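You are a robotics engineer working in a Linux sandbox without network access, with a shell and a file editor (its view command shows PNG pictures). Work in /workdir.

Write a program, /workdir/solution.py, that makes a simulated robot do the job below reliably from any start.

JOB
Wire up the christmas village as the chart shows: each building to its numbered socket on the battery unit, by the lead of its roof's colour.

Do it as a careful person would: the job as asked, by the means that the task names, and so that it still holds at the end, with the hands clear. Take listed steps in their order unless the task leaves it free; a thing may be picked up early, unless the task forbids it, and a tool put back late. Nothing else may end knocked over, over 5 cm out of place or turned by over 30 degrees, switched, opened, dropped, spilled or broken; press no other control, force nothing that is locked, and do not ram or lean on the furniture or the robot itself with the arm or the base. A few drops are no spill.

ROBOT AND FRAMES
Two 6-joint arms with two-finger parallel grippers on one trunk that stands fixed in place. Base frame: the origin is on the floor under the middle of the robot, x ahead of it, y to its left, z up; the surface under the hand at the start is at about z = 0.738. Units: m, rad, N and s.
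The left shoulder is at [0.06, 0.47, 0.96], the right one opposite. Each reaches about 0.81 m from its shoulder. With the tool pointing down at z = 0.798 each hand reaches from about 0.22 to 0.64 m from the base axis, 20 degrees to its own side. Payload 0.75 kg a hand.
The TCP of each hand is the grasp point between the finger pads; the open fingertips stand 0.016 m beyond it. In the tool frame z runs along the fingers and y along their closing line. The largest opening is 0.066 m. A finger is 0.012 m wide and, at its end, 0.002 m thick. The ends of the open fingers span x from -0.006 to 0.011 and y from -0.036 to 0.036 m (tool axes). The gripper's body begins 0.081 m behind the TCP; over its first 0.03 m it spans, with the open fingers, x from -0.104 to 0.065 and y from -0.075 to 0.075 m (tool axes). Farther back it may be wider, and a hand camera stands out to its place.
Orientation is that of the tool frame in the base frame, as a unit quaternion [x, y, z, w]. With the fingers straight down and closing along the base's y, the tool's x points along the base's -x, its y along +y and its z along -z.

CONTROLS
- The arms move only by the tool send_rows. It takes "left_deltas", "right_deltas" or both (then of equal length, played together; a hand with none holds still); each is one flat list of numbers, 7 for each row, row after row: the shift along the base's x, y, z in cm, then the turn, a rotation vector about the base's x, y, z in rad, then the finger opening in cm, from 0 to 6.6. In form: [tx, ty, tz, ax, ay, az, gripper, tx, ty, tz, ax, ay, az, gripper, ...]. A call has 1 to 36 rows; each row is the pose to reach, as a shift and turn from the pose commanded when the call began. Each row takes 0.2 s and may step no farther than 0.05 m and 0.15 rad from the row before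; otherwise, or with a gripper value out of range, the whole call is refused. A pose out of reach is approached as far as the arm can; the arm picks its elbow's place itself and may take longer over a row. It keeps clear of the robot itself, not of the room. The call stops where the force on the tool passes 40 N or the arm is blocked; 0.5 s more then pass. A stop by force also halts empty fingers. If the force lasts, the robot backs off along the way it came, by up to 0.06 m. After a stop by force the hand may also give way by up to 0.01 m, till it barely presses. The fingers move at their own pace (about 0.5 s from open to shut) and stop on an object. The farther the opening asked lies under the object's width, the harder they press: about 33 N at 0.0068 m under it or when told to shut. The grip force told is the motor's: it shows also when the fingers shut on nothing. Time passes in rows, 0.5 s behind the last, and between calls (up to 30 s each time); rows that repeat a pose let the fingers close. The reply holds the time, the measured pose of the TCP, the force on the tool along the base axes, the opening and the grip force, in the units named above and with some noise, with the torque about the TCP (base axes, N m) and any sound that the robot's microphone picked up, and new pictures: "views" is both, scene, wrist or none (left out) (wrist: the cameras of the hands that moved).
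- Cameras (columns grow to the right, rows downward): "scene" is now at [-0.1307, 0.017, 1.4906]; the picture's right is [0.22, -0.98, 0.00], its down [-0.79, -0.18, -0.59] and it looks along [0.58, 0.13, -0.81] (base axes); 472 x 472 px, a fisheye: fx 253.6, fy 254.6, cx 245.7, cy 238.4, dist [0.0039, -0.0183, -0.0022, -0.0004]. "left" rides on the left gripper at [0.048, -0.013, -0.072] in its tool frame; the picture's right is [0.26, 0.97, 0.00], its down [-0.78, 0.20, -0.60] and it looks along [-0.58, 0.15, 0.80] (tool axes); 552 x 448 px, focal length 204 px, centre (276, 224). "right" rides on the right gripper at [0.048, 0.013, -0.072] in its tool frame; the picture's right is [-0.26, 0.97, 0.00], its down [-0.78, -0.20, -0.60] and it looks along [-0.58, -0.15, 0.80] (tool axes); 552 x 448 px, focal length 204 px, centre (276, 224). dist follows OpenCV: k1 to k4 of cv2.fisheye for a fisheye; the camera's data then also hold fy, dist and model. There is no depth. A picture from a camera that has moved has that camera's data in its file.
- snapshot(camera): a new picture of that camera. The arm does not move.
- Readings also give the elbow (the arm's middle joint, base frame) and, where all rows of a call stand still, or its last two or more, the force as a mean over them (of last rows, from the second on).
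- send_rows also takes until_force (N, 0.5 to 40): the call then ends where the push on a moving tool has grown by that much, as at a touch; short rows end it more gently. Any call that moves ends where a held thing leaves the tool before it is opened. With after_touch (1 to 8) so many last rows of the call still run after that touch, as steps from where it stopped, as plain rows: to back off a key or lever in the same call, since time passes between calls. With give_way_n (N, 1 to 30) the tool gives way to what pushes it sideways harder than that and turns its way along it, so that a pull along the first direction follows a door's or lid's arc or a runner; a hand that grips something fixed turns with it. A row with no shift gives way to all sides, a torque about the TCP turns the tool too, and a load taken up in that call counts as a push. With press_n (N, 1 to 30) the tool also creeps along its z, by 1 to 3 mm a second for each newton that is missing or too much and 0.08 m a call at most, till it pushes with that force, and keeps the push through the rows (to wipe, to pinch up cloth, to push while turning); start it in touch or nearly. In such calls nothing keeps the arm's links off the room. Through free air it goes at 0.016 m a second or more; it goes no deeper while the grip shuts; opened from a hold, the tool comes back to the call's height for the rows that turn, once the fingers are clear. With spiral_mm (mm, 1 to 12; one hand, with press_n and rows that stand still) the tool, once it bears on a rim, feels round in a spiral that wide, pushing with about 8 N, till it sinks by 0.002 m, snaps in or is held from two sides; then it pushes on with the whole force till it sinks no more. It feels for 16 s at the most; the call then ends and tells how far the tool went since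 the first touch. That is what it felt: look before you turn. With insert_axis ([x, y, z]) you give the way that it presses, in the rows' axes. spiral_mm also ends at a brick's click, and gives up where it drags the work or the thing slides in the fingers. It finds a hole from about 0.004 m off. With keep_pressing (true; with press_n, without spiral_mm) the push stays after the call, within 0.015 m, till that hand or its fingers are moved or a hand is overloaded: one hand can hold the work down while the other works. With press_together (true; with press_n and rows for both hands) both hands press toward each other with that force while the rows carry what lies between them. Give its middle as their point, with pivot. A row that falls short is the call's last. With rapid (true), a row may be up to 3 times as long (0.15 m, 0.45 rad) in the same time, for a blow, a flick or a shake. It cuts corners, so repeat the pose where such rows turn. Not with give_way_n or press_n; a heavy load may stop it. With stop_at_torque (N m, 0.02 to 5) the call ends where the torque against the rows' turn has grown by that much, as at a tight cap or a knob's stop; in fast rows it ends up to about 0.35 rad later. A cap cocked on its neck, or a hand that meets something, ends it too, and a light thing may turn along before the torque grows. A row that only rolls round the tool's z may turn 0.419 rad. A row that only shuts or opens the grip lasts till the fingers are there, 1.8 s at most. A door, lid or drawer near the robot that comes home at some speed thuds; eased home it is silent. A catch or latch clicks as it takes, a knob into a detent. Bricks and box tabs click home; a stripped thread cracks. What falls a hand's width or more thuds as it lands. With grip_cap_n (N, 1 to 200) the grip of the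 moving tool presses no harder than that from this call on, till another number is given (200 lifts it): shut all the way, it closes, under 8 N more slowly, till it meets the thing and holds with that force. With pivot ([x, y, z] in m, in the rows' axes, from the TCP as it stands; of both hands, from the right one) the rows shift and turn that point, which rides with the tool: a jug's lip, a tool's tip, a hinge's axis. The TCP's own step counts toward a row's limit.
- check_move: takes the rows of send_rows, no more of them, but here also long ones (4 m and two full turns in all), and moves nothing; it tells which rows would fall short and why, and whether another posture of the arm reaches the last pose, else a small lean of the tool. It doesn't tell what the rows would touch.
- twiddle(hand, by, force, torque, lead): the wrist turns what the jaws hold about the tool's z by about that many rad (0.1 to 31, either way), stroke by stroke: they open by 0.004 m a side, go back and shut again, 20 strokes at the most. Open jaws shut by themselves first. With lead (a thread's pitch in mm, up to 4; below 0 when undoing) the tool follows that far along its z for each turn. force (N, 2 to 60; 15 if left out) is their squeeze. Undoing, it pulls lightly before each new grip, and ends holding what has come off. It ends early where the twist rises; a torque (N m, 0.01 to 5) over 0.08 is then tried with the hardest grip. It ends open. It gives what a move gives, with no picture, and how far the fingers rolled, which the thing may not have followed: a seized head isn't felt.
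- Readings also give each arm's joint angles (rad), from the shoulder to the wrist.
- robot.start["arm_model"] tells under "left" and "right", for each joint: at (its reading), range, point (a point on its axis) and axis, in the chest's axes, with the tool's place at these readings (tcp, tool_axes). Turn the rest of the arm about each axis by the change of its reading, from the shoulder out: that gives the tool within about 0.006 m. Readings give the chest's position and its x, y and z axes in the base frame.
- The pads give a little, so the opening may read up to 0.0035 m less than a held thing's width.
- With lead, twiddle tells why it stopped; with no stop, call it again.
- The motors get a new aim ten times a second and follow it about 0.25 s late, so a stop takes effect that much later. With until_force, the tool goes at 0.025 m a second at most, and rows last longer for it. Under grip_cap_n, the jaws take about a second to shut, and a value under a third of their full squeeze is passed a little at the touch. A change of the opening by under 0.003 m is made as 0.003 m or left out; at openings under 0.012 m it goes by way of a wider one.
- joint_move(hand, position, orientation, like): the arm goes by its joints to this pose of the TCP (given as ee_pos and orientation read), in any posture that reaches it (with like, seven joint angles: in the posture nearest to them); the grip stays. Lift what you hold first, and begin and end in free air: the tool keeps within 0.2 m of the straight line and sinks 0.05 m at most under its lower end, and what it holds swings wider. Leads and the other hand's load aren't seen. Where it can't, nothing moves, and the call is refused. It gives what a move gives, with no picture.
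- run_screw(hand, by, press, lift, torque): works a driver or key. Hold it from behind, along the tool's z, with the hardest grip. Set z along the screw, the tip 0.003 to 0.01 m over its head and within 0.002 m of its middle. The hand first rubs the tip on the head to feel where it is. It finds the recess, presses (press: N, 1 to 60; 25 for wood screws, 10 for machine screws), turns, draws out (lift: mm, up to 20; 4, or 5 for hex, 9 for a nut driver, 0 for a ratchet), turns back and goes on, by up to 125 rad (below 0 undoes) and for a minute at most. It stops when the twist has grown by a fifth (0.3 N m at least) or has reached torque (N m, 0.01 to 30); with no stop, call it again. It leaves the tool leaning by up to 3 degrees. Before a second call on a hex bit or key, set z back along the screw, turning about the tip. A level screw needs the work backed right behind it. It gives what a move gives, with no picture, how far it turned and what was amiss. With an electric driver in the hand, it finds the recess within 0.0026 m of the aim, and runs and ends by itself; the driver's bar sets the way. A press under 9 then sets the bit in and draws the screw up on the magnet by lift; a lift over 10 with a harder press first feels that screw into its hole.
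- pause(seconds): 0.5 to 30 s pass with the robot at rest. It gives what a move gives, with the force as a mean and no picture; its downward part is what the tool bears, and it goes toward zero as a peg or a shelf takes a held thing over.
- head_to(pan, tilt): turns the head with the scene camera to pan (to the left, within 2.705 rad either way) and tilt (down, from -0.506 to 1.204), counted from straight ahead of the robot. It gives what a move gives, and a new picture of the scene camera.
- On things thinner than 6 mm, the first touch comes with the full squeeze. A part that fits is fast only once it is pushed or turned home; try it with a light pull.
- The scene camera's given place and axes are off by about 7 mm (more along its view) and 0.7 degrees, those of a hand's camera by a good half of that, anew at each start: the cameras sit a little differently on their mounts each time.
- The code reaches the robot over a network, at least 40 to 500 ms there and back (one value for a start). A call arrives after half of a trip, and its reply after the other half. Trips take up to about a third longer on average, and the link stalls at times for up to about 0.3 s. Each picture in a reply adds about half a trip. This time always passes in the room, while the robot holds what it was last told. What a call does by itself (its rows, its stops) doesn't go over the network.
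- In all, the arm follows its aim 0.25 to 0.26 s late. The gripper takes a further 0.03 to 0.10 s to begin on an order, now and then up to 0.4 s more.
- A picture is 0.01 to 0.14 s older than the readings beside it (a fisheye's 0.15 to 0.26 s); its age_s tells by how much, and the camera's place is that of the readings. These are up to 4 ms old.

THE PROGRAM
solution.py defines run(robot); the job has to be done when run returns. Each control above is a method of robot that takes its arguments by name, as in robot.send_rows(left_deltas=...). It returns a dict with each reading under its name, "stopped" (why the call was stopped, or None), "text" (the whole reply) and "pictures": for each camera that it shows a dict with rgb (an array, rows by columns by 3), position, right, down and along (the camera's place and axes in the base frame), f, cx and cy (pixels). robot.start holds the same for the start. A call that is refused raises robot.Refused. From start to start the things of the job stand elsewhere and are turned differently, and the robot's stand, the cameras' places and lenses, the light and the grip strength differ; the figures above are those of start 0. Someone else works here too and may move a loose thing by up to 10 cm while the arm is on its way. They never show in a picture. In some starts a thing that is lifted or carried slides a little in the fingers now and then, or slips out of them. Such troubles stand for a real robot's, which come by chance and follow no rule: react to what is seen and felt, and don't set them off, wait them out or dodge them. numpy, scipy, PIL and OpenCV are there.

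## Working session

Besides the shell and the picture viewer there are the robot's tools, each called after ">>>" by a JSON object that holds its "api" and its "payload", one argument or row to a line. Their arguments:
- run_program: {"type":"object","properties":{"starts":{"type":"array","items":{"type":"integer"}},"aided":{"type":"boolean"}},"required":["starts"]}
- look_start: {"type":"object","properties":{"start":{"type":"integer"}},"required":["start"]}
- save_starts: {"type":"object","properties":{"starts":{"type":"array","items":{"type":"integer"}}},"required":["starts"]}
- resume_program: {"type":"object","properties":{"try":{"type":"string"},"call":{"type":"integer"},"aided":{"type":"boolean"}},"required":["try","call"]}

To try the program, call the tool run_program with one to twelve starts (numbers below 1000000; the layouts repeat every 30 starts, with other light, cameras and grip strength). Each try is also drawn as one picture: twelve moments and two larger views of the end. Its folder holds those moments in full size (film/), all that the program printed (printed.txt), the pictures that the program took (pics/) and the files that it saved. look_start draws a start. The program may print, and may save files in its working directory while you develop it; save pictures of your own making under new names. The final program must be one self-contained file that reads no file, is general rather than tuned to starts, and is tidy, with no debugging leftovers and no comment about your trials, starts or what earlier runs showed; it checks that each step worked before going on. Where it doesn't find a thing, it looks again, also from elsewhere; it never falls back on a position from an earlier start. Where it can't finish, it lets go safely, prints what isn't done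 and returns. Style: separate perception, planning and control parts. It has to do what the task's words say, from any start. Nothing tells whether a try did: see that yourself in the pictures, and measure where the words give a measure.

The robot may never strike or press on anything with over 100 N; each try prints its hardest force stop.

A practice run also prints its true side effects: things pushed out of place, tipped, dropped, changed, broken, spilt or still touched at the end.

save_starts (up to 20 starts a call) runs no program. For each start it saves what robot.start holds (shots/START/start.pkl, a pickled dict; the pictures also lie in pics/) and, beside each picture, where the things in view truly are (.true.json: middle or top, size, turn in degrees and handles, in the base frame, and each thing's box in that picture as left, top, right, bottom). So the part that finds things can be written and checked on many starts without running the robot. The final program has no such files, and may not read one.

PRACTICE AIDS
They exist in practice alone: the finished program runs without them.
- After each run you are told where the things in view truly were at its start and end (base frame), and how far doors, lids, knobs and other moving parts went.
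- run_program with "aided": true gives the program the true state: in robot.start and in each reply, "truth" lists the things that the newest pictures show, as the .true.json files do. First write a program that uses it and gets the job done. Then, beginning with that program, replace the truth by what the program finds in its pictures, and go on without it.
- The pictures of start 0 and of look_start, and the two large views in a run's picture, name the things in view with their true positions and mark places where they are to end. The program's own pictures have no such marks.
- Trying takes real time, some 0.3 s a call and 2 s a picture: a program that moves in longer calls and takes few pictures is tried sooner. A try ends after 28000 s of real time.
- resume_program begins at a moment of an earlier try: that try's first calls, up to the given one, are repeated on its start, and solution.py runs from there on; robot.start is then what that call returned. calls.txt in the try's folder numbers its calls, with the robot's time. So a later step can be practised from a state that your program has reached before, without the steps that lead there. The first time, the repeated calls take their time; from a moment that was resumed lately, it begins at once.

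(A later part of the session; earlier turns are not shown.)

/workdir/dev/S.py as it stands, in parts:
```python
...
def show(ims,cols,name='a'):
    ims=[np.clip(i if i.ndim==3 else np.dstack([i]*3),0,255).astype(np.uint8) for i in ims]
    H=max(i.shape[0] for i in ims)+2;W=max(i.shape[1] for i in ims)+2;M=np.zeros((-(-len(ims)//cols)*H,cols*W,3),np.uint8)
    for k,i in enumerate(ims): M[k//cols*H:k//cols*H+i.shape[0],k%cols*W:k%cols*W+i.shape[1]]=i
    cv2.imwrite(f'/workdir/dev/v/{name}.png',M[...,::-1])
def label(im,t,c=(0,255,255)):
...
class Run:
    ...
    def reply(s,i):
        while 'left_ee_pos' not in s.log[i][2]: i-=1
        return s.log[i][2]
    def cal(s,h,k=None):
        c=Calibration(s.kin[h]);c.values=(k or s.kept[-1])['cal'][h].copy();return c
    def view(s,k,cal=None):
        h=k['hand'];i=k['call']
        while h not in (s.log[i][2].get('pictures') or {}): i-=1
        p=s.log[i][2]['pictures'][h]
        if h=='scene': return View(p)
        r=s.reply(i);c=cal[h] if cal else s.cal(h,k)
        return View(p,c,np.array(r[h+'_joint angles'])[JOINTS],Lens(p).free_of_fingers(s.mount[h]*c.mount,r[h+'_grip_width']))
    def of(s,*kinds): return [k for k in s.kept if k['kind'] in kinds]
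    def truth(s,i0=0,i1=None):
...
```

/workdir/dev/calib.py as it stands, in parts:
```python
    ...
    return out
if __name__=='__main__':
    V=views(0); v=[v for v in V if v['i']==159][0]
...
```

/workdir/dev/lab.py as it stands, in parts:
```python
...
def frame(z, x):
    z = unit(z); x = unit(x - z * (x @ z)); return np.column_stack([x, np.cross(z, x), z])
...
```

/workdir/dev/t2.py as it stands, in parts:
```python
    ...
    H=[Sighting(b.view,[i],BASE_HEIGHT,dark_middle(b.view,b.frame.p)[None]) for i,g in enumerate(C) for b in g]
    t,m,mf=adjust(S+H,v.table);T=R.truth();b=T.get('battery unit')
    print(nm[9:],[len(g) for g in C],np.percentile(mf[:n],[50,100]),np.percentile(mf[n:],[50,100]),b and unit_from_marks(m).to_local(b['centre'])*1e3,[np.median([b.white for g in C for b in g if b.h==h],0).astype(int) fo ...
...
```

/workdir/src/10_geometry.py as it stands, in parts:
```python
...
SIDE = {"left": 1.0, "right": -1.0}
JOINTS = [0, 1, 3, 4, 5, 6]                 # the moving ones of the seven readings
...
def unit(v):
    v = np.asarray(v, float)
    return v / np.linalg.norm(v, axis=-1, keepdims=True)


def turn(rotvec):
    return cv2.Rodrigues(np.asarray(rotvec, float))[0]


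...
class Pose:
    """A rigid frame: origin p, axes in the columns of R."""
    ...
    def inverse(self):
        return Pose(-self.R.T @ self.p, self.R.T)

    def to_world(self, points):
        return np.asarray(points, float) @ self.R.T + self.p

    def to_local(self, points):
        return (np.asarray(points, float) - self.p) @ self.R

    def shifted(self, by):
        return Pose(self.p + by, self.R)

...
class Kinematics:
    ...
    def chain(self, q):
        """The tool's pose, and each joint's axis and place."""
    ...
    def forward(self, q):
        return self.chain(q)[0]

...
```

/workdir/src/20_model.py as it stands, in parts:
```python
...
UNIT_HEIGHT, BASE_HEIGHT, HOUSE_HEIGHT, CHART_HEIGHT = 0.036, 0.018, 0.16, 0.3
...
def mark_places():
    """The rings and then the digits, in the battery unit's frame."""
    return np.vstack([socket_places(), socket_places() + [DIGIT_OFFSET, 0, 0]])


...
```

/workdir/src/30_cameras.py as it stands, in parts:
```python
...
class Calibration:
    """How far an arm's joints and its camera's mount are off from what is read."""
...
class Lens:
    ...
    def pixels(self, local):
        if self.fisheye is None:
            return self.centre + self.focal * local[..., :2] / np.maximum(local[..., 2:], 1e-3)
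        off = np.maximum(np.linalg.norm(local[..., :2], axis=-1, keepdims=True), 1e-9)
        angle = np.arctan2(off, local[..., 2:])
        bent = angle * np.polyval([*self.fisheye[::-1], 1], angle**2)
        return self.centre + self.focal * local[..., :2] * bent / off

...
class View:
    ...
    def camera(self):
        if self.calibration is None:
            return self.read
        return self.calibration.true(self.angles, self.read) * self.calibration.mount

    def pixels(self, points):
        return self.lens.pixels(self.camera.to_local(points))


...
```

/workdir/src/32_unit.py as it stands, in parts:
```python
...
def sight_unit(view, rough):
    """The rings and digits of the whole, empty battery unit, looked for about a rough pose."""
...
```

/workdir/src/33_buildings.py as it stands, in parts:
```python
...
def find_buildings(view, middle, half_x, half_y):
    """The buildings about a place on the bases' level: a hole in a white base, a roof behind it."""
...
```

>>> {"api": "run_program", "payload": {
  "starts": [0,14,15,16,23,26],
  "aided": true
}}

```text
start 0: the program ran to its end; ended at 197 s after 134 calls; force stops 0; side effects: none; picture: runs/016_start0/film.png
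truly, at the start (base frame, m): red lead middle [0.354, 0.387, 0.74]; red plug middle [0.287, 0.242, 0.744], turned 162.0 degrees; red plug middle [0.323, 0.231, 0.744], turned 162.0 degrees; blue lead middle [0.303, 0.279, 0.741]; blue plug middle [0.289, 0.14, 0.744], turned 178.0 degrees; blue plug middle [0.328, 0.138, 0.744], turned 178.0 degrees; yellow lead middle [0.465, 0.38, 0.74]; yellow plug middle [0.438, 0.239, 0.744], turned 176.0 degrees; yellow plug middle [0.474, 0.236, 0.744], turned 176.0 degrees; green lead middle [0.317, -0.203, 0.74]; green plug middle [0.246, -0.078, 0.744], turned 23.0 degrees; green plug middle [0.281, -0.064, 0.744], turned 23.0 degrees; orange lead middle [0.329, -0.306, 0.741]; orange plug middle [0.339, -0.164, 0.744], turned -15.0 degrees; orange plug middle [0.38, -0.17, 0.744], turned -5.0 degrees; purple lead middle [0.443, -0.313, 0.74]
truly, at the end (base frame, m): red lead middle [0.354, 0.387, 0.74]; blue lead middle [0.303, 0.279, 0.741]; yellow lead middle [0.465, 0.38, 0.74]; green lead middle [0.317, -0.203, 0.74]; orange lead middle [0.329, -0.306, 0.741]; orange plug middle [0.339, -0.164, 0.744], turned -15.0 degrees; orange plug middle [0.38, -0.17, 0.744], turned -5.0 degrees; purple lead middle [0.443, -0.313, 0.74]; purple plug middle [0.421, -0.168, 0.744], turned 25.0 degrees; purple plug middle [0.455, -0.153, 0.744], turned 25.0 degrees; model mill middle [0.575, -0.315, 0.802], turned -86.0 degrees

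start 14: the program ran to its end; ended at 187 s after 139 calls; force stops 0; side effects: none; picture: runs/016_start14/film.png
truly, at the start (base frame, m): red lead middle [0.217, 0.283, 0.714]; red plug middle [0.296, 0.158, 0.749], turned -138.0 degrees; red plug middle [0.324, 0.183, 0.749], turned -136.0 degrees; blue lead middle [0.41, 0.427, 0.746]; blue plug middle [0.401, 0.282, 0.749], turned -176.0 degrees; blue plug middle [0.439, 0.288, 0.749], turned -170.0 degrees; yellow lead middle [0.46, 0.423, 0.746]; yellow plug middle [0.475, 0.28, 0.749], turned -175.0 degrees; yellow plug middle [0.51, 0.288, 0.749], turned -165.0 degrees; green lead middle [0.294, -0.154, 0.745]; green plug middle [0.294, -0.01, 0.749], turned -7.0 degrees; green plug middle [0.331, -0.015, 0.749], turned -7.0 degrees; orange lead middle [0.483, -0.27, 0.746]; orange plug middle [0.422, -0.143, 0.749], turned 15.0 degrees; orange plug middle [0.456, -0.126, 0.749], turned 15.0 degrees; purple lead middle [0.512, -0.256, 0.746]
truly, at the end (base frame, m): red lead middle [0.217, 0.283, 0.714]; red plug middle [0.296, 0.158, 0.749], turned -138.0 degrees; red plug middle [0.324, 0.183, 0.749], turned -136.0 degrees; blue lead middle [0.41, 0.427, 0.746]; blue plug middle [0.401, 0.282, 0.749], turned -176.0 degrees; blue plug middle [0.439, 0.288, 0.749], turned -170.0 degrees; yellow lead middle [0.46, 0.423, 0.746]; yellow plug middle [0.475, 0.28, 0.749], turned -175.0 degrees; yellow plug middle [0.51, 0.288, 0.749], turned -165.0 degrees; green lead middle [0.294, -0.154, 0.745]; green plug middle [0.294, -0.01, 0.749], turned -7.0 degrees; green plug middle [0.331, -0.015, 0.749], turned -7.0 degrees; orange lead middle [0.483, -0.27, 0.746]; orange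 plug middle [0.422, -0.143, 0.749], turned 15.0 degrees; orange plug middle [0.456, -0.126, 0.749], turned 15.0 degrees; purple lead middle [0.512, -0.256, 0.746]

start 15: the program ran to its end; ended at 165 s after 129 calls; force stops 0; side effects: none; picture: runs/016_start15/film.png
truly, at the start (base frame, m): red lead middle [0.388, 0.23, 0.742]; red plug middle [0.343, 0.077, 0.745], turned 172.0 degrees; red plug middle [0.38, 0.071, 0.745], turned 177.0 degrees; blue lead middle [0.426, 0.218, 0.741]; blue plug middle [0.426, 0.075, 0.745], turned -179.0 degrees; blue plug middle [0.463, 0.079, 0.745], turned -173.0 degrees; yellow lead middle [0.523, 0.261, 0.741]; yellow plug middle [0.499, 0.119, 0.745], turned 178.0 degrees; yellow plug middle [0.536, 0.118, 0.745], turned 178.0 degrees; green lead middle [0.313, -0.431, 0.741]; green plug middle [0.34, -0.289, 0.745], turned -18.0 degrees; green plug middle [0.375, -0.3, 0.745], turned -18.0 degrees; orange lead middle [0.403, -0.302, 0.742]; orange plug middle [0.337, -0.178, 0.745], turned 23.0 degrees; orange plug middle [0.372, -0.163, 0.745], turned 23.0 degrees; purple lead middle [0.454, -0.454, 0.741]
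truly, at the end (base frame, m): red lead middle [0.388, 0.23, 0.742]; red plug middle [0.343, 0.077, 0.745], turned 172.0 degrees; red plug middle [0.38, 0.071, 0.745], turned 177.0 degrees; blue lead middle [0.426, 0.218, 0.741]; blue plug middle [0.426, 0.075, 0.745], turned -179.0 degrees; blue plug middle [0.463, 0.079, 0.745], turned -173.0 degrees; yellow lead middle [0.523, 0.261, 0.741]; yellow plug middle [0.499, 0.119, 0.745], turned 178.0 degrees; yellow plug middle [0.536, 0.118, 0.745], turned 178.0 degrees; green lead middle [0.313, -0.431, 0.741]; green plug middle [0.34, -0.289, 0.745], turned -18.0 degrees; green plug middle [0.375, -0.3, 0.745], turned -18.0 degrees; orange lead middle [0.403, -0.302, 0.742]; orange plug middle [0.337, -0.178, 0.745], turned 23.0 degrees; orange plug middle [0.372, -0.163, 0.745], turned 23.0 degrees; purple lead middle [0.454, -0.454, 0.741]

start 16: the program ran to its end; ended at 195 s after 136 calls; force stops 0; side effects: none; picture: runs/016_start16/film.png
truly, at the start (base frame, m): red lead middle [0.403, 0.255, 0.751]; red plug middle [0.356, 0.111, 0.755], turned 160.0 degrees; red plug middle [0.391, 0.098, 0.755], turned 160.0 degrees; blue lead middle [0.421, 0.364, 0.751]; blue plug middle [0.433, 0.22, 0.755], turned -168.0 degrees; blue plug middle [0.47, 0.228, 0.755], turned -168.0 degrees; yellow lead middle [0.562, 0.357, 0.751]; yellow plug middle [0.532, 0.216, 0.755], turned 175.0 degrees; yellow plug middle [0.568, 0.213, 0.755], turned 175.0 degrees; green lead middle [0.329, -0.292, 0.751]; green plug middle [0.295, -0.151, 0.755], turned 6.0 degrees; green plug middle [0.334, -0.148, 0.755], turned 4.0 degrees; orange lead middle [0.367, -0.32, 0.752]; orange plug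 middle [0.378, -0.182, 0.755], turned 0.0 degrees; orange plug middle [0.412, -0.18, 0.755], turned -11.0 degrees; purple lead middle [0.457, -0.335, 0.751]
truly, at the end (base frame, m): red lead middle [0.403, 0.255, 0.751]; red plug middle [0.356, 0.111, 0.755], turned 160.0 degrees; red plug middle [0.391, 0.098, 0.755], turned 160.0 degrees; blue lead middle [0.421, 0.364, 0.751]; blue plug middle [0.433, 0.22, 0.755], turned -168.0 degrees; blue plug middle [0.47, 0.228, 0.755], turned -168.0 degrees; yellow lead middle [0.562, 0.357, 0.751]; yellow plug middle [0.532, 0.216, 0.755], turned 175.0 degrees; yellow plug middle [0.568, 0.213, 0.755], turned 175.0 degrees; green lead middle [0.329, -0.292, 0.751]; green plug middle [0.295, -0.151, 0.755], turned 6.0 degrees; green plug middle [0.334, -0.148, 0.755], turned 4.0 degrees; orange lead middle [0.367, -0.32, 0.752]; orange plug middle [0.378, -0.182, 0.755], turned 0.0 degrees; orange plug middle [0.412, -0.18, 0.755], turned -11.0 degrees; purple lead middle [0.457, -0.335, 0.751]

start 23: the program ran to its end; ended at 167 s after 142 calls; force stops 0; side effects: none; picture: runs/016_start23/film.png
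truly, at the start (base frame, m): red lead middle [0.334, 0.209, 0.751]; red plug middle [0.278, 0.061, 0.755], turned 166.0 degrees; red plug middle [0.315, 0.052, 0.755], turned 166.0 degrees; blue lead middle [0.411, 0.28, 0.751]; blue plug middle [0.392, 0.138, 0.755], turned -180.0 degrees; blue plug middle [0.431, 0.138, 0.755], turned -180.0 degrees; yellow lead middle [0.495, 0.255, 0.751]; yellow plug middle [0.487, 0.114, 0.755], turned 176.0 degrees; yellow plug middle [0.523, 0.112, 0.755], turned 176.0 degrees; green lead middle [0.298, -0.375, 0.751]; green plug middle [0.293, -0.231, 0.755], turned -5.0 degrees; green plug middle [0.33, -0.235, 0.755], turned -5.0 degrees; orange lead middle [0.497, -0.451, 0.751]; orange plug middle [0.424, -0.322, 0.755], turned 24.0 degrees; orange plug middle [0.458, -0.32, 0.755], turned 18.0 degrees; purple lead middle [0.531, -0.472, 0.751]
truly, at the end (base frame, m): red lead middle [0.334, 0.209, 0.751]; red plug middle [0.278, 0.061, 0.755], turned 166.0 degrees; red plug middle [0.315, 0.052, 0.755], turned 166.0 degrees; blue lead middle [0.411, 0.28, 0.751]; blue plug middle [0.392, 0.138, 0.755], turned -180.0 degrees; blue plug middle [0.431, 0.138, 0.755], turned -180.0 degrees; yellow lead middle [0.495, 0.255, 0.751]; yellow plug middle [0.487, 0.114, 0.755], turned 176.0 degrees; yellow plug middle [0.523, 0.112, 0.755], turned 176.0 degrees; green lead middle [0.298, -0.375, 0.751]; green plug middle [0.293, -0.231, 0.755], turned -5.0 degrees; green plug middle [0.33, -0.235, 0.755], turned -5.0 degrees; orange lead middle [0.497, -0.451, 0.751]; orange plug middle [0.424, -0.322, 0.755], turned 24.0 degrees; orange plug middle [0.458, -0.32, 0.755], turned 18.0 degrees; purple lead middle [0.531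, -0.472, 0.751]

start 26: the program ran to its end; ended at 151 s after 132 calls; force stops 0; side effects: none; picture: runs/016_start26/film.png
truly, at the start (base frame, m): red lead middle [0.274, 0.364, 0.727]; red plug middle [0.29, 0.206, 0.738], turned -166.0 degrees; red plug middle [0.327, 0.215, 0.738], turned -166.0 degrees; blue lead middle [0.464, 0.372, 0.735]; blue plug middle [0.431, 0.232, 0.738], turned 174.0 degrees; blue plug middle [0.47, 0.228, 0.738], turned 174.0 degrees; yellow lead middle [0.523, 0.349, 0.735]; yellow plug middle [0.503, 0.206, 0.738], turned 180.0 degrees; yellow plug middle [0.54, 0.205, 0.738], turned 180.0 degrees; green lead middle [0.377, -0.34, 0.735]; green plug middle [0.301, -0.217, 0.738], turned 24.0 degrees; green plug middle [0.336, -0.202, 0.738], turned 25.0 degrees; orange lead middle [0.236, -0.185, 0.697]; orange plug middle [0.29, -0.064, 0.739], turned -43.0 degrees; orange plug middle [0.32, -0.09, 0.738], turned -40.0 degrees; purple lead middle [0.422, -0.32, 0.735]
truly, at the end (base frame, m): red lead middle [0.274, 0.364, 0.727]; red plug middle [0.29, 0.206, 0.738], turned -166.0 degrees; red plug middle [0.327, 0.215, 0.738], turned -166.0 degrees; blue lead middle [0.464, 0.372, 0.735]; blue plug middle [0.431, 0.232, 0.738], turned 174.0 degrees; blue plug middle [0.47, 0.228, 0.738], turned 174.0 degrees; yellow lead middle [0.523, 0.349, 0.735]; yellow plug middle [0.503, 0.206, 0.738], turned 180.0 degrees; yellow plug middle [0.54, 0.205, 0.738], turned 180.0 degrees; green lead middle [0.377, -0.34, 0.735]; green plug middle [0.301, -0.217, 0.738], turned 24.0 degrees; green plug middle [0.336, -0.202, 0.738], turned 25.0 degrees; orange lead middle [0.236, -0.185, 0.697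]; purple lead middle [0.422, -0.32, 0.735]; purple plug middle [0.429, -0.161, 0.738], turned -8.0 degrees; purple plug middle [0.465, -0.167, 0.738], turned -10.0 degrees
```

```bash
cd /workdir; cat > dev/calstudy.py <<'E'
import sys;sys.path.insert(0,'/workdir/dev')
from S import *
def grav(kin,q):
    T,ax,pl=kin.chain(q);up=pl[2]-pl[1];fo=pl[3]-pl[2]
    ms=[(1,.793,pl[1]+.73*up),(2,.322,pl[2]+.35*fo),(3,.415,pl[2]+.84*fo),(4,.115,pl[3]+.047*T.R[:,2]),(5,.42,pl[3]+.094*T.R[:,2]-.034*T.R[:,0]),(5,.17,pl[3]+.145*T.R[:,2])]
    return np.array([sum(m*np.cross(c-pl[j],[0,0,-9.81])@ax[j] for k,m,c in ms if k>=j) for j in range(6)])
def data(pat):
  out=[]
  for nm in sorted(glob.glob(pat)):
    R=Run(nm);v=R.kept[-1]['village'];b=R.truth().get('battery unit')
    for h in SIDE:
        S=[];cal={h:R.cal(h)};M0=list(v.unit.to_world(mark_places()))
        for k in R.of('cal','houses','leads'):
            if k['hand']!=h: continue
            w=R.view(k,cal);g=sight_unit(w,v.unit);idx=[];U=[]
            if g: idx=[(n-1)+6*(t=='digit') for t,n in g.names];U=list(g.pixels)
            for B in find_buildings(w,[v.unit.p[0]+.13,w.camera.p[1],v.table+BASE_HEIGHT],.17,.3):
                d=np.linalg.norm(np.array(M0)-B.frame.p,axis=1)
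                if d.min()>.02: M0.append(B.frame.p)
                idx.append(int(np.linalg.norm(np.array(M0)-B.frame.p,axis=1).argmin()));U.append(w.pixels(B.frame.p))
            j=k['call']-2
            if idx: out_=dict(q=w.angles,g=grav(R.kin[h],w.angles),d=np.sign(w.angles-np.array(R.reply(j-1)[h+'_joint angles'])[JOINTS]),m=R.kin[h].forward(w.angles).inverse()*w.read,idx=idx,U=np.array(U),lens=w.lens,lag=np.array(R.log[j][1]['like'])[JOINTS]-w.angles);S.append(out_)
        out.append((nm[9:]+h[0],R.kin[h],S,np.array(M0),b and b['centre']+v.unit.R@[.004,0,.018]))
  return out
if __name__=='__main__':
  D=data('runs/016_*');print([d[0] for d in D])
  for mode in sys.argv[1:]:
    O=[]
    for nm,kin,S,M0,B in D:
        def marks(x): return M0+np.c_[x[26:].reshape(-1,2),x[24]+x[25]*.2*(np.arange(len(M0))>11)]*.01
        def f(x):
            M=marks(x);o=[];c=x[:12]*Calibration.SPREAD;E=dict(zip(mode.split('+'),(x[12:18],x[18:24])));z=np.zeros(6);e=lambda n:E.get(n,z)
            for g in S:
                q=g['q']+c[:6]+e('sag')*g['g']*[0,.003,.003,.01,.01,.01]+e('dir')*g['d']*.003+e('gsign')*np.tanh(g['g']/.02)*.004+e('gain')*g['q']*.005+e('sin')*np.sin(g['q'])*.005+e('cos')*np.cos(g['q'])*.005
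                T,ax,pl=kin.chain(q);L=e('len')*.002
                T=T.shifted(L[0]*unit(pl[2]-pl[1])+L[1]*unit(pl[3]-pl[2])+L[2]*ax[1])
                cam=Pose(z[:3],turn(e('tilt')[:3]*[.01,.01,0]))*T*g['m']*Pose(c[6:9],turn(c[9:]))
                l=cam.to_local(M[g['idx']]);n=l[:,:2]/l[:,2:];k=e('lens')
                o.append((g['lens'].centre+g['lens'].focal*n*(1+k[0]*.01+k[1]*.01*(n**2).sum(1)[:,None])+k[2:4]*2-g['U']).ravel())
            return np.concatenate(o+[.3*x[:26]])
        s=least_squares(f,np.zeros(26+2*len(M0)),method='lm',xtol=1e-6,ftol=1e-6);x=s.x
        O.append(np.r_[s.fun[:-26].std(),(marks(x)[:6].mean(0)-B)*1e3 if B is not None else [np.nan]*3,x[25]*2,x[12:24]])
    o=np.array(O);print(mode,o[:,0].round(2),'err',np.nanmean(o[:,1:5],0),np.nanstd(o[:,1:5],0),'\n   par',o[:,5:].mean(0),o[:,5:].std(0))
    if mode=='none': print(o[:,1:5].T.round(1))
E
time python3 dev/calstudy.py none sag dir gsign gain len tilt lens sin+cos sag+gsign
```

```text
['start0l', 'start0r', 'start14l', 'start14r', 'start15l', 'start15r', 'start16l', 'start16r', 'start23l', 'start23r', 'start26l', 'start26r']
none [0.38 0.17 0.32 0.11 0.12 0.12 0.17 0.13 0.22 0.13 0.16 0.14] err [ 3.71  3.25 -0.23  0.33] [10.19  4.29  2.61  0.94] 
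   par [0. 0. 0. 0. 0. 0. 0. 0. 0. 0. 0. 0.] [0. 0. 0. 0. 0. 0. 0. 0. 0. 0. 0. 0.]
[[15.6  4.6 19.   7.   nan  nan  nan  nan  7.7 -5.6 -8.8 -9.8]
 [ 4.9  2.1 11.3 -2.3  nan  nan  nan  nan  6.7  1.7 -2.5  3.9]
 [-1.2 -2.2  3.6  2.9  nan  nan  nan  nan  0.4 -4.2  1.4 -2.8]
 [-0.5  0.2  1.3  0.7  0.3  2.5  0.2 -1.2  0.5 -0.9  1.  -0.1]]
sag [0.33 0.16 0.24 0.1  0.12 0.12 0.16 0.13 0.21 0.12 0.15 0.13] err [ 3.63  3.28 -0.05  0.35] [10.13  4.4   2.44  0.94] 
   par [ 0.    0.04 -0.1   0.11  0.13  0.16  0.    0.    0.    0.    0.    0.  ] [0.   0.08 0.22 0.28 0.26 0.52 0.   0.   0.   0.   0.   0.  ]
dir [0.35 0.16 0.29 0.11 0.1  0.12 0.14 0.12 0.22 0.13 0.13 0.13] err [ 3.74  3.24 -0.14  0.38] [10.25  4.3   2.59  0.93] 
   par [ 0.02  0.04  0.02  0.03 -0.    0.02  0.    0.    0.    0.    0.    0.  ] [0.04 0.08 0.06 0.05 0.06 0.08 0.   0.   0.   0.   0.   0.  ]
gsign [0.34 0.17 0.24 0.11 0.12 0.12 0.15 0.13 0.2  0.13 0.16 0.14] err [ 3.71  3.26 -0.48  0.39] [10.15  4.45  2.3   0.9 ] 
   par [ 0.    0.05 -0.03  0.02  0.06  0.01  0.    0.    0.    0.    0.    0.  ] [0.   0.09 0.12 0.19 0.09 0.11 0.   0.   0.   0.   0.   0.  ]
gain [0.31 0.15 0.24 0.1  0.12 0.12 0.14 0.13 0.22 0.12 0.15 0.13] err [3.75 4.02 0.08 0.41] [10.33  5.47  2.43  0.93] 
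   par [-0.28 -0.1  -0.22 -0.01 -0.06  0.    0.    0.    0.    0.    0.    0.  ] [0.63 0.51 0.49 0.03 0.23 0.02 0.   0.   0.   0.   0.   0.  ]
len [0.3  0.17 0.29 0.11 0.12 0.12 0.16 0.13 0.21 0.13 0.15 0.14] err [ 4.    3.3  -0.49  0.29] [10.5   4.24  2.65  0.99] 
   par [0.14 0.08 0.1  0.   0.   0.   0.   0.   0.   0.   0.   0.  ] [0.12 0.18 0.32 0.   0.   0.   0.   0.   0.   0.   0.   0.  ]
tilt [0.38 0.16 0.29 0.11 0.12 0.1  0.15 0.11 0.22 0.11 0.16 0.13] err [2.   1.42 1.44 0.75] [14.14  2.33  2.28  0.35] 
   par [ 0.21 -0.22  0.    0.    0.    0.    0.    0.    0.    0.    0.    0.  ] [0.33 0.78 0.   0.   0.   0.   0.   0.   0.   0.   0.   0.  ]
lens [0.38 0.17 0.31 0.11 0.12 0.12 0.17 0.13 0.21 0.12 0.16 0.14] err [ 3.7   3.27 -0.16  0.32] [10.18  4.29  2.6   0.96] 
   par [-0.03 -0.06  0.03  0.12  0.    0.    0.    0.    0.    0.    0.    0.  ] [0.29 0.07 0.14 0.16 0.   0.   0.   0.   0.   0.   0.   0.  ]
sin+cos [0.24 0.13 0.19 0.1  0.1  0.11 0.14 0.12 0.2  0.12 0.12 0.13] err [3.37 3.88 0.32 0.42] [11.18  5.96  2.88  0.94] 
   par [-0.18  0.13 -0.06 -0.04  0.01  0.04 -0.    0.33  0.12  0.03 -0.01 -0.02] [0.89 0.53 0.37 0.12 0.2  0.03 0.43 0.84 0.42 0.04 0.08 0.05]
sag+gsign [0.28 0.16 0.21 0.1  0.11 0.12 0.14 0.13 0.2  0.12 0.13 0.11] err [ 3.56  3.26 -0.27  0.36] [10.03  4.6   2.17  0.92] 
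   par [ 0.    0.04 -0.07  0.08 -0.07  0.1   0.    0.03 -0.01  0.01  0.13  0.01] [0.   0.08 0.14 0.43 0.16 0.53 0.   0.1  0.1  0.27 0.1  0.09]
real	1m41.178s
user	1m40.982s
sys	0m0.601s
```

```bash
cd /workdir && ls && wc -l src/*.py dev/*.py && cat src/00_header.py src/10_geometry.py src/20_model.py
```

```text
dev
pics
runs
shots
solution.py
src
start0
   16 src/00_header.py
  147 src/10_geometry.py
   88 src/20_model.py
  157 src/30_cameras.py
   74 src/32_unit.py
   67 src/33_buildings.py
  117 src/40_planning.py
   91 src/50_control.py
   73 src/60_job.py
   47 dev/S.py
   98 dev/base.py
   93 dev/calib.py
   44 dev/calstudy.py
   15 dev/cam.py
   32 dev/e1.py
   54 dev/e2.py
    4 dev/ed.py
   66 dev/fit.py
   85 dev/lab.py
   12 dev/mont.py
   16 dev/mont2.py
   18 dev/mv.py
   34 dev/t.py
   26 dev/t2.py
   70 dev/tail.py
 1544 total
"""Wire up the christmas village as its chart shows.

The head camera finds the battery unit. Each arm then calibrates its joints and its camera on
the unit's markings, and the hand cameras read the chart and find the buildings and the plugs.
Every lead goes into its building first and into its numbered socket afterwards.

Parts: geometry, models, perception, planning, control, the job. Units: m, rad, N.
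"""
from dataclasses import dataclass, field
from functools import lru_cache
from itertools import combinations, product

import cv2
import numpy as np
from scipy.optimize import least_squares
from scipy.spatial.transform import Rotation
# ----------------------------------------------------------------------------
# Geometry and kinematics
# ----------------------------------------------------------------------------

UP = np.array([0.0, 0.0, 1.0])
SIDE = {"left": 1.0, "right": -1.0}
JOINTS = [0, 1, 3, 4, 5, 6]                 # the moving ones of the seven readings
UPPER_ARM = np.array([0.05955, 0.0, 0.3])
FOREARM = 0.3
WRIST_TO_TCP = 0.1997
WRIST_REACH = 0.598
TOOL_IN_WRIST = np.array([[0.0, 0, 1], [0, 1, 0], [-1, 0, 0]])


def unit(v):
    v = np.asarray(v, float)
    return v / np.linalg.norm(v, axis=-1, keepdims=True)


def turn(rotvec):
    return cv2.Rodrigues(np.asarray(rotvec, float))[0]


def rotvec_of(matrix):
    return Rotation.from_matrix(matrix).as_rotvec()


def heading(yaw):
    return np.array([np.cos(yaw), np.sin(yaw), 0.0])


def yaw_of(v):
    return float(np.arctan2(v[1], v[0]))


def wrap(angle):
    return (angle + np.pi) % (2 * np.pi) - np.pi


def angle_between(a, b):
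    return float(np.arccos(np.clip(unit(a) @ unit(b), -1, 1)))


class Pose:
    """A rigid frame: origin p, axes in the columns of R."""

    def __init__(self, p, R=None):
        self.p = np.array(p, float)
        self.R = np.eye(3) if R is None else np.array(R, float)

    @staticmethod
    def level(p, yaw):
        return Pose(p, turn(UP * yaw))

    def __mul__(self, other):
        return Pose(self.p + self.R @ other.p, self.R @ other.R)

    def inverse(self):
        return Pose(-self.R.T @ self.p, self.R.T)

    def to_world(self, points):
        return np.asarray(points, float) @ self.R.T + self.p

    def to_local(self, points):
        return (np.asarray(points, float) - self.p) @ self.R

    def shifted(self, by):
        return Pose(self.p + by, self.R)

    def toward(self, other, share):
        """The pose that lies this share of the way to the other one."""
        return Pose(self.p + share * (other.p - self.p),
                    turn(share * rotvec_of(other.R @ self.R.T)) @ self.R)

    @property
    def yaw(self):
        return yaw_of(self.R[:, 0])


class Kinematics:
    """Waist, shoulder, elbow and a spherical wrist."""

    def __init__(self, hand, model, chest):
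        self.sign = -SIDE[hand]
        self.shoulder = np.array(model["point"][1]) + np.round(chest, 3)
        self.limits = np.array(model["range"])[JOINTS]

    def chain(self, q):
        """The tool's pose, and each joint's axis and place."""
        s = self.sign
        waist = turn([0, 0, s * q[0]])
        upper = waist @ turn([0, q[1], 0])
        fore = upper @ turn([0, q[2] - np.pi / 2, 0])
        rolled = fore @ turn([s * q[3], 0, 0])
        bent = rolled @ turn([0, q[4], 0])
        elbow = self.shoulder + upper @ UPPER_ARM
        wrist = elbow + fore[:, 0] * FOREARM
        tool = Pose(wrist + bent[:, 0] * WRIST_TO_TCP, bent @ turn([s * q[5], 0, 0]) @ TOOL_IN_WRIST)
        axes = [s * UP, waist[:, 1], waist[:, 1], s * fore[:, 0], rolled[:, 1], s * bent[:, 0]]
        places = [self.shoulder, self.shoulder, elbow, wrist, wrist, wrist]
        return tool, np.array(axes), np.array(places)

    def forward(self, q):
        return self.chain(q)[0]

    def jacobian(self, q, point):
        """How a point that rides with the tool moves with each joint (3 x 6)."""
        _, axes, places = self.chain(q)
        return np.cross(axes, point - places).T

    def _reach(self, point, tip):
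        """Waist, shoulder and elbow that bring a tip (in the forearm's frame) nearest to a point."""
        v = point - self.shoulder
        out = np.sqrt(max(v[0]**2 + v[1]**2 - tip[1]**2, 1e-6))
        upper, fore = np.linalg.norm(UPPER_ARM), np.hypot(tip[0], tip[2])
        span = np.clip(np.hypot(out, v[2]), abs(upper - fore) + 0.01, upper + fore - 0.004)
        rise = np.arctan2(v[2], out) + np.arccos((upper**2 + span**2 - fore**2) / (2 * upper * span))
        fold = np.arccos((span**2 - upper**2 - fore**2) / (2 * upper * fore))
        slant = np.arctan2(UPPER_ARM[2], UPPER_ARM[0])
        return [self.sign * (yaw_of(v) - np.arctan2(tip[1], out)), slant - rise,
                fold + np.arctan2(tip[2], tip[0]) - slant + np.pi / 2]

    def placed(self, point, wrist):
        """The posture with these wrist angles that brings the TCP nearest to a point."""
        hand = turn([self.sign * wrist[0], 0, 0]) @ turn([0, wrist[1], 0])[:, 0]
        return np.r_[self._reach(point, hand * WRIST_TO_TCP + [FOREARM, 0, 0]), wrist]

    def postures(self, pose):
        """The two elbow-up postures that reach a pose (none if out of reach), limits aside."""
        s = self.sign
        wrist = pose.p - pose.R[:, 2] * WRIST_TO_TCP
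        if not 0.15 < np.linalg.norm(wrist - self.shoulder) < WRIST_REACH:
            return []
        arm = self._reach(wrist, [FOREARM, 0, 0])
        fore = turn(UP * s * arm[0]) @ turn([0, arm[1] + arm[2] - np.pi / 2, 0])
        m = fore.T @ pose.R @ TOOL_IN_WRIST.T
        bend = np.arccos(np.clip(m[0, 0], -1, 1))
        return [np.array([*arm, s * np.arctan2(k * m[1, 0], -k * m[2, 0]), k * bend,
                          s * np.arctan2(k * m[0, 1], k * m[0, 2])]) for k in (1, -1)]

    def nearest(self, pose, like):
        """The posture for a pose that continues from the given one."""
        found = [like + wrap(q - like) for q in self.postures(pose)]
        return min(found, key=lambda q: np.abs(q - like).sum(), default=None)

    def margin(self, q):
        return float(np.minimum(q - self.limits[:, 0], self.limits[:, 1] - q).min())
# ----------------------------------------------------------------------------
# Models of the hand and of the things
# ----------------------------------------------------------------------------

TABLE_GUESS = 0.74                          # only to begin the search for the true height
SOCKETS = 6
SOCKET_PITCH = 0.04
RING_RADIUS, HOLE_RADIUS = 0.0092, 0.0035
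DIGIT_OFFSET = -0.029                       # from a socket toward the unit's front
UNIT_HEIGHT, BASE_HEIGHT, HOUSE_HEIGHT, CHART_HEIGHT = 0.036, 0.018, 0.16, 0.3
WIDE_OPEN = 0.066

# Cross-sections in the tool frame: z, x from, x to, y from, y to (fingers: y from the pad).
FINGER = np.array([[0.0155, -0.0015, 0.0085, 0, 0.002], [-0.042, -0.0135, 0.022, 0, 0.023],
                   [-0.055, -0.016, 0.030, 0, 0.027], [-0.081, -0.010, 0.024, 0, 0.027]])
HAND_PARTS = [[[-0.081, -0.030, 0.035, -0.075, 0.075], [-0.115, -0.030, 0.035, -0.075, 0.075]],
              [[-0.095, -0.103, -0.030, -0.022, 0.022], [-0.135, -0.118, -0.030, -0.022, 0.022]],
              [[-0.070, 0.040, 0.056, -0.028, 0.028], [-0.082, 0.035, 0.067, -0.028, 0.028],
               [-0.100, 0.035, 0.060, -0.028, 0.028]],
              [[-0.115, -0.050, 0.035, -0.035, 0.035], [-0.235, -0.055, 0.035, -0.035, 0.035]]]


def finger_sections(opening, side):
    return np.c_[FINGER[:, :3], side * (FINGER[:, 3:] + opening / 2)]


def outline_points(sections, step):
    """Points all over the skin of a body that is given by rectangular cross-sections."""
    def spread(a, b):
        return np.linspace(a, b, 2 + int(np.max(np.abs(b - a)) / step))

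    sections, points = np.array(sections), []
    for near, far in zip(sections, sections[1:]):
        for z, x0, x1, y0, y1 in spread(near, far):
            points += [(x, y, z) for x in spread(x0, x1) for y in spread(y0, y1)
                       if x in (x0, x1) or y in (y0, y1) or z == sections[0, 0]]
    return np.array(points)


@lru_cache(maxsize=None)
def hand_points(opening):
    fingers = [outline_points(finger_sections(opening, side), 0.008) for side in (1, -1)]
    return np.vstack(fingers + [outline_points(part, 0.018) for part in HAND_PARTS])


@dataclass
class Block:
    """An upright obstacle: its extent along x and y of a level frame, and its top's height."""
    frame: Pose
    x: tuple
    y: tuple
    top: float

    def beside(self, points):
        local = self.frame.to_local(points)[..., :2]
        return np.maximum([self.x[0], self.y[0]] - local, local - [self.x[1], self.y[1]])

    def covers(self, points, margin=0.0):
        return self.beside(points).max(-1) < margin

    def distance(self, points):
        gaps = np.concatenate([self.beside(points), points[..., 2:] - self.top], -1)
        return np.linalg.norm(np.maximum(gaps, 0), axis=-1) + np.minimum(gaps.max(-1), 0)


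def socket_places():
    """The sockets in the battery unit's frame (x to its back, y to its left), number 1 first."""
    return np.outer((SOCKETS - 1) / 2 - np.arange(SOCKETS), [0, SOCKET_PITCH, 0])


def mark_places():
    """The rings and then the digits, in the battery unit's frame."""
    return np.vstack([socket_places(), socket_places() + [DIGIT_OFFSET, 0, 0]])


@dataclass
class Village:
    """What is known of the things on the table."""
    table: float = TABLE_GUESS
    unit: Pose = None                               # on top, in the middle of the row of sockets
    buildings: dict = field(default_factory=dict)   # by colour: at the socket, x toward the house

    def blocks(self):
        if not self.buildings:
            ahead = Pose([self.unit.p[0] if self.unit else 0.4, 0, 0])
            return [Block(ahead, (-1, 1), (-1, 1), self.table + 0.07),
                    Block(ahead, (0.06, 1), (-1, 1), self.table + HOUSE_HEIGHT + 0.01),
                    Block(ahead, (0.22, 1), (-1, 1), self.table + CHART_HEIGHT)]
```

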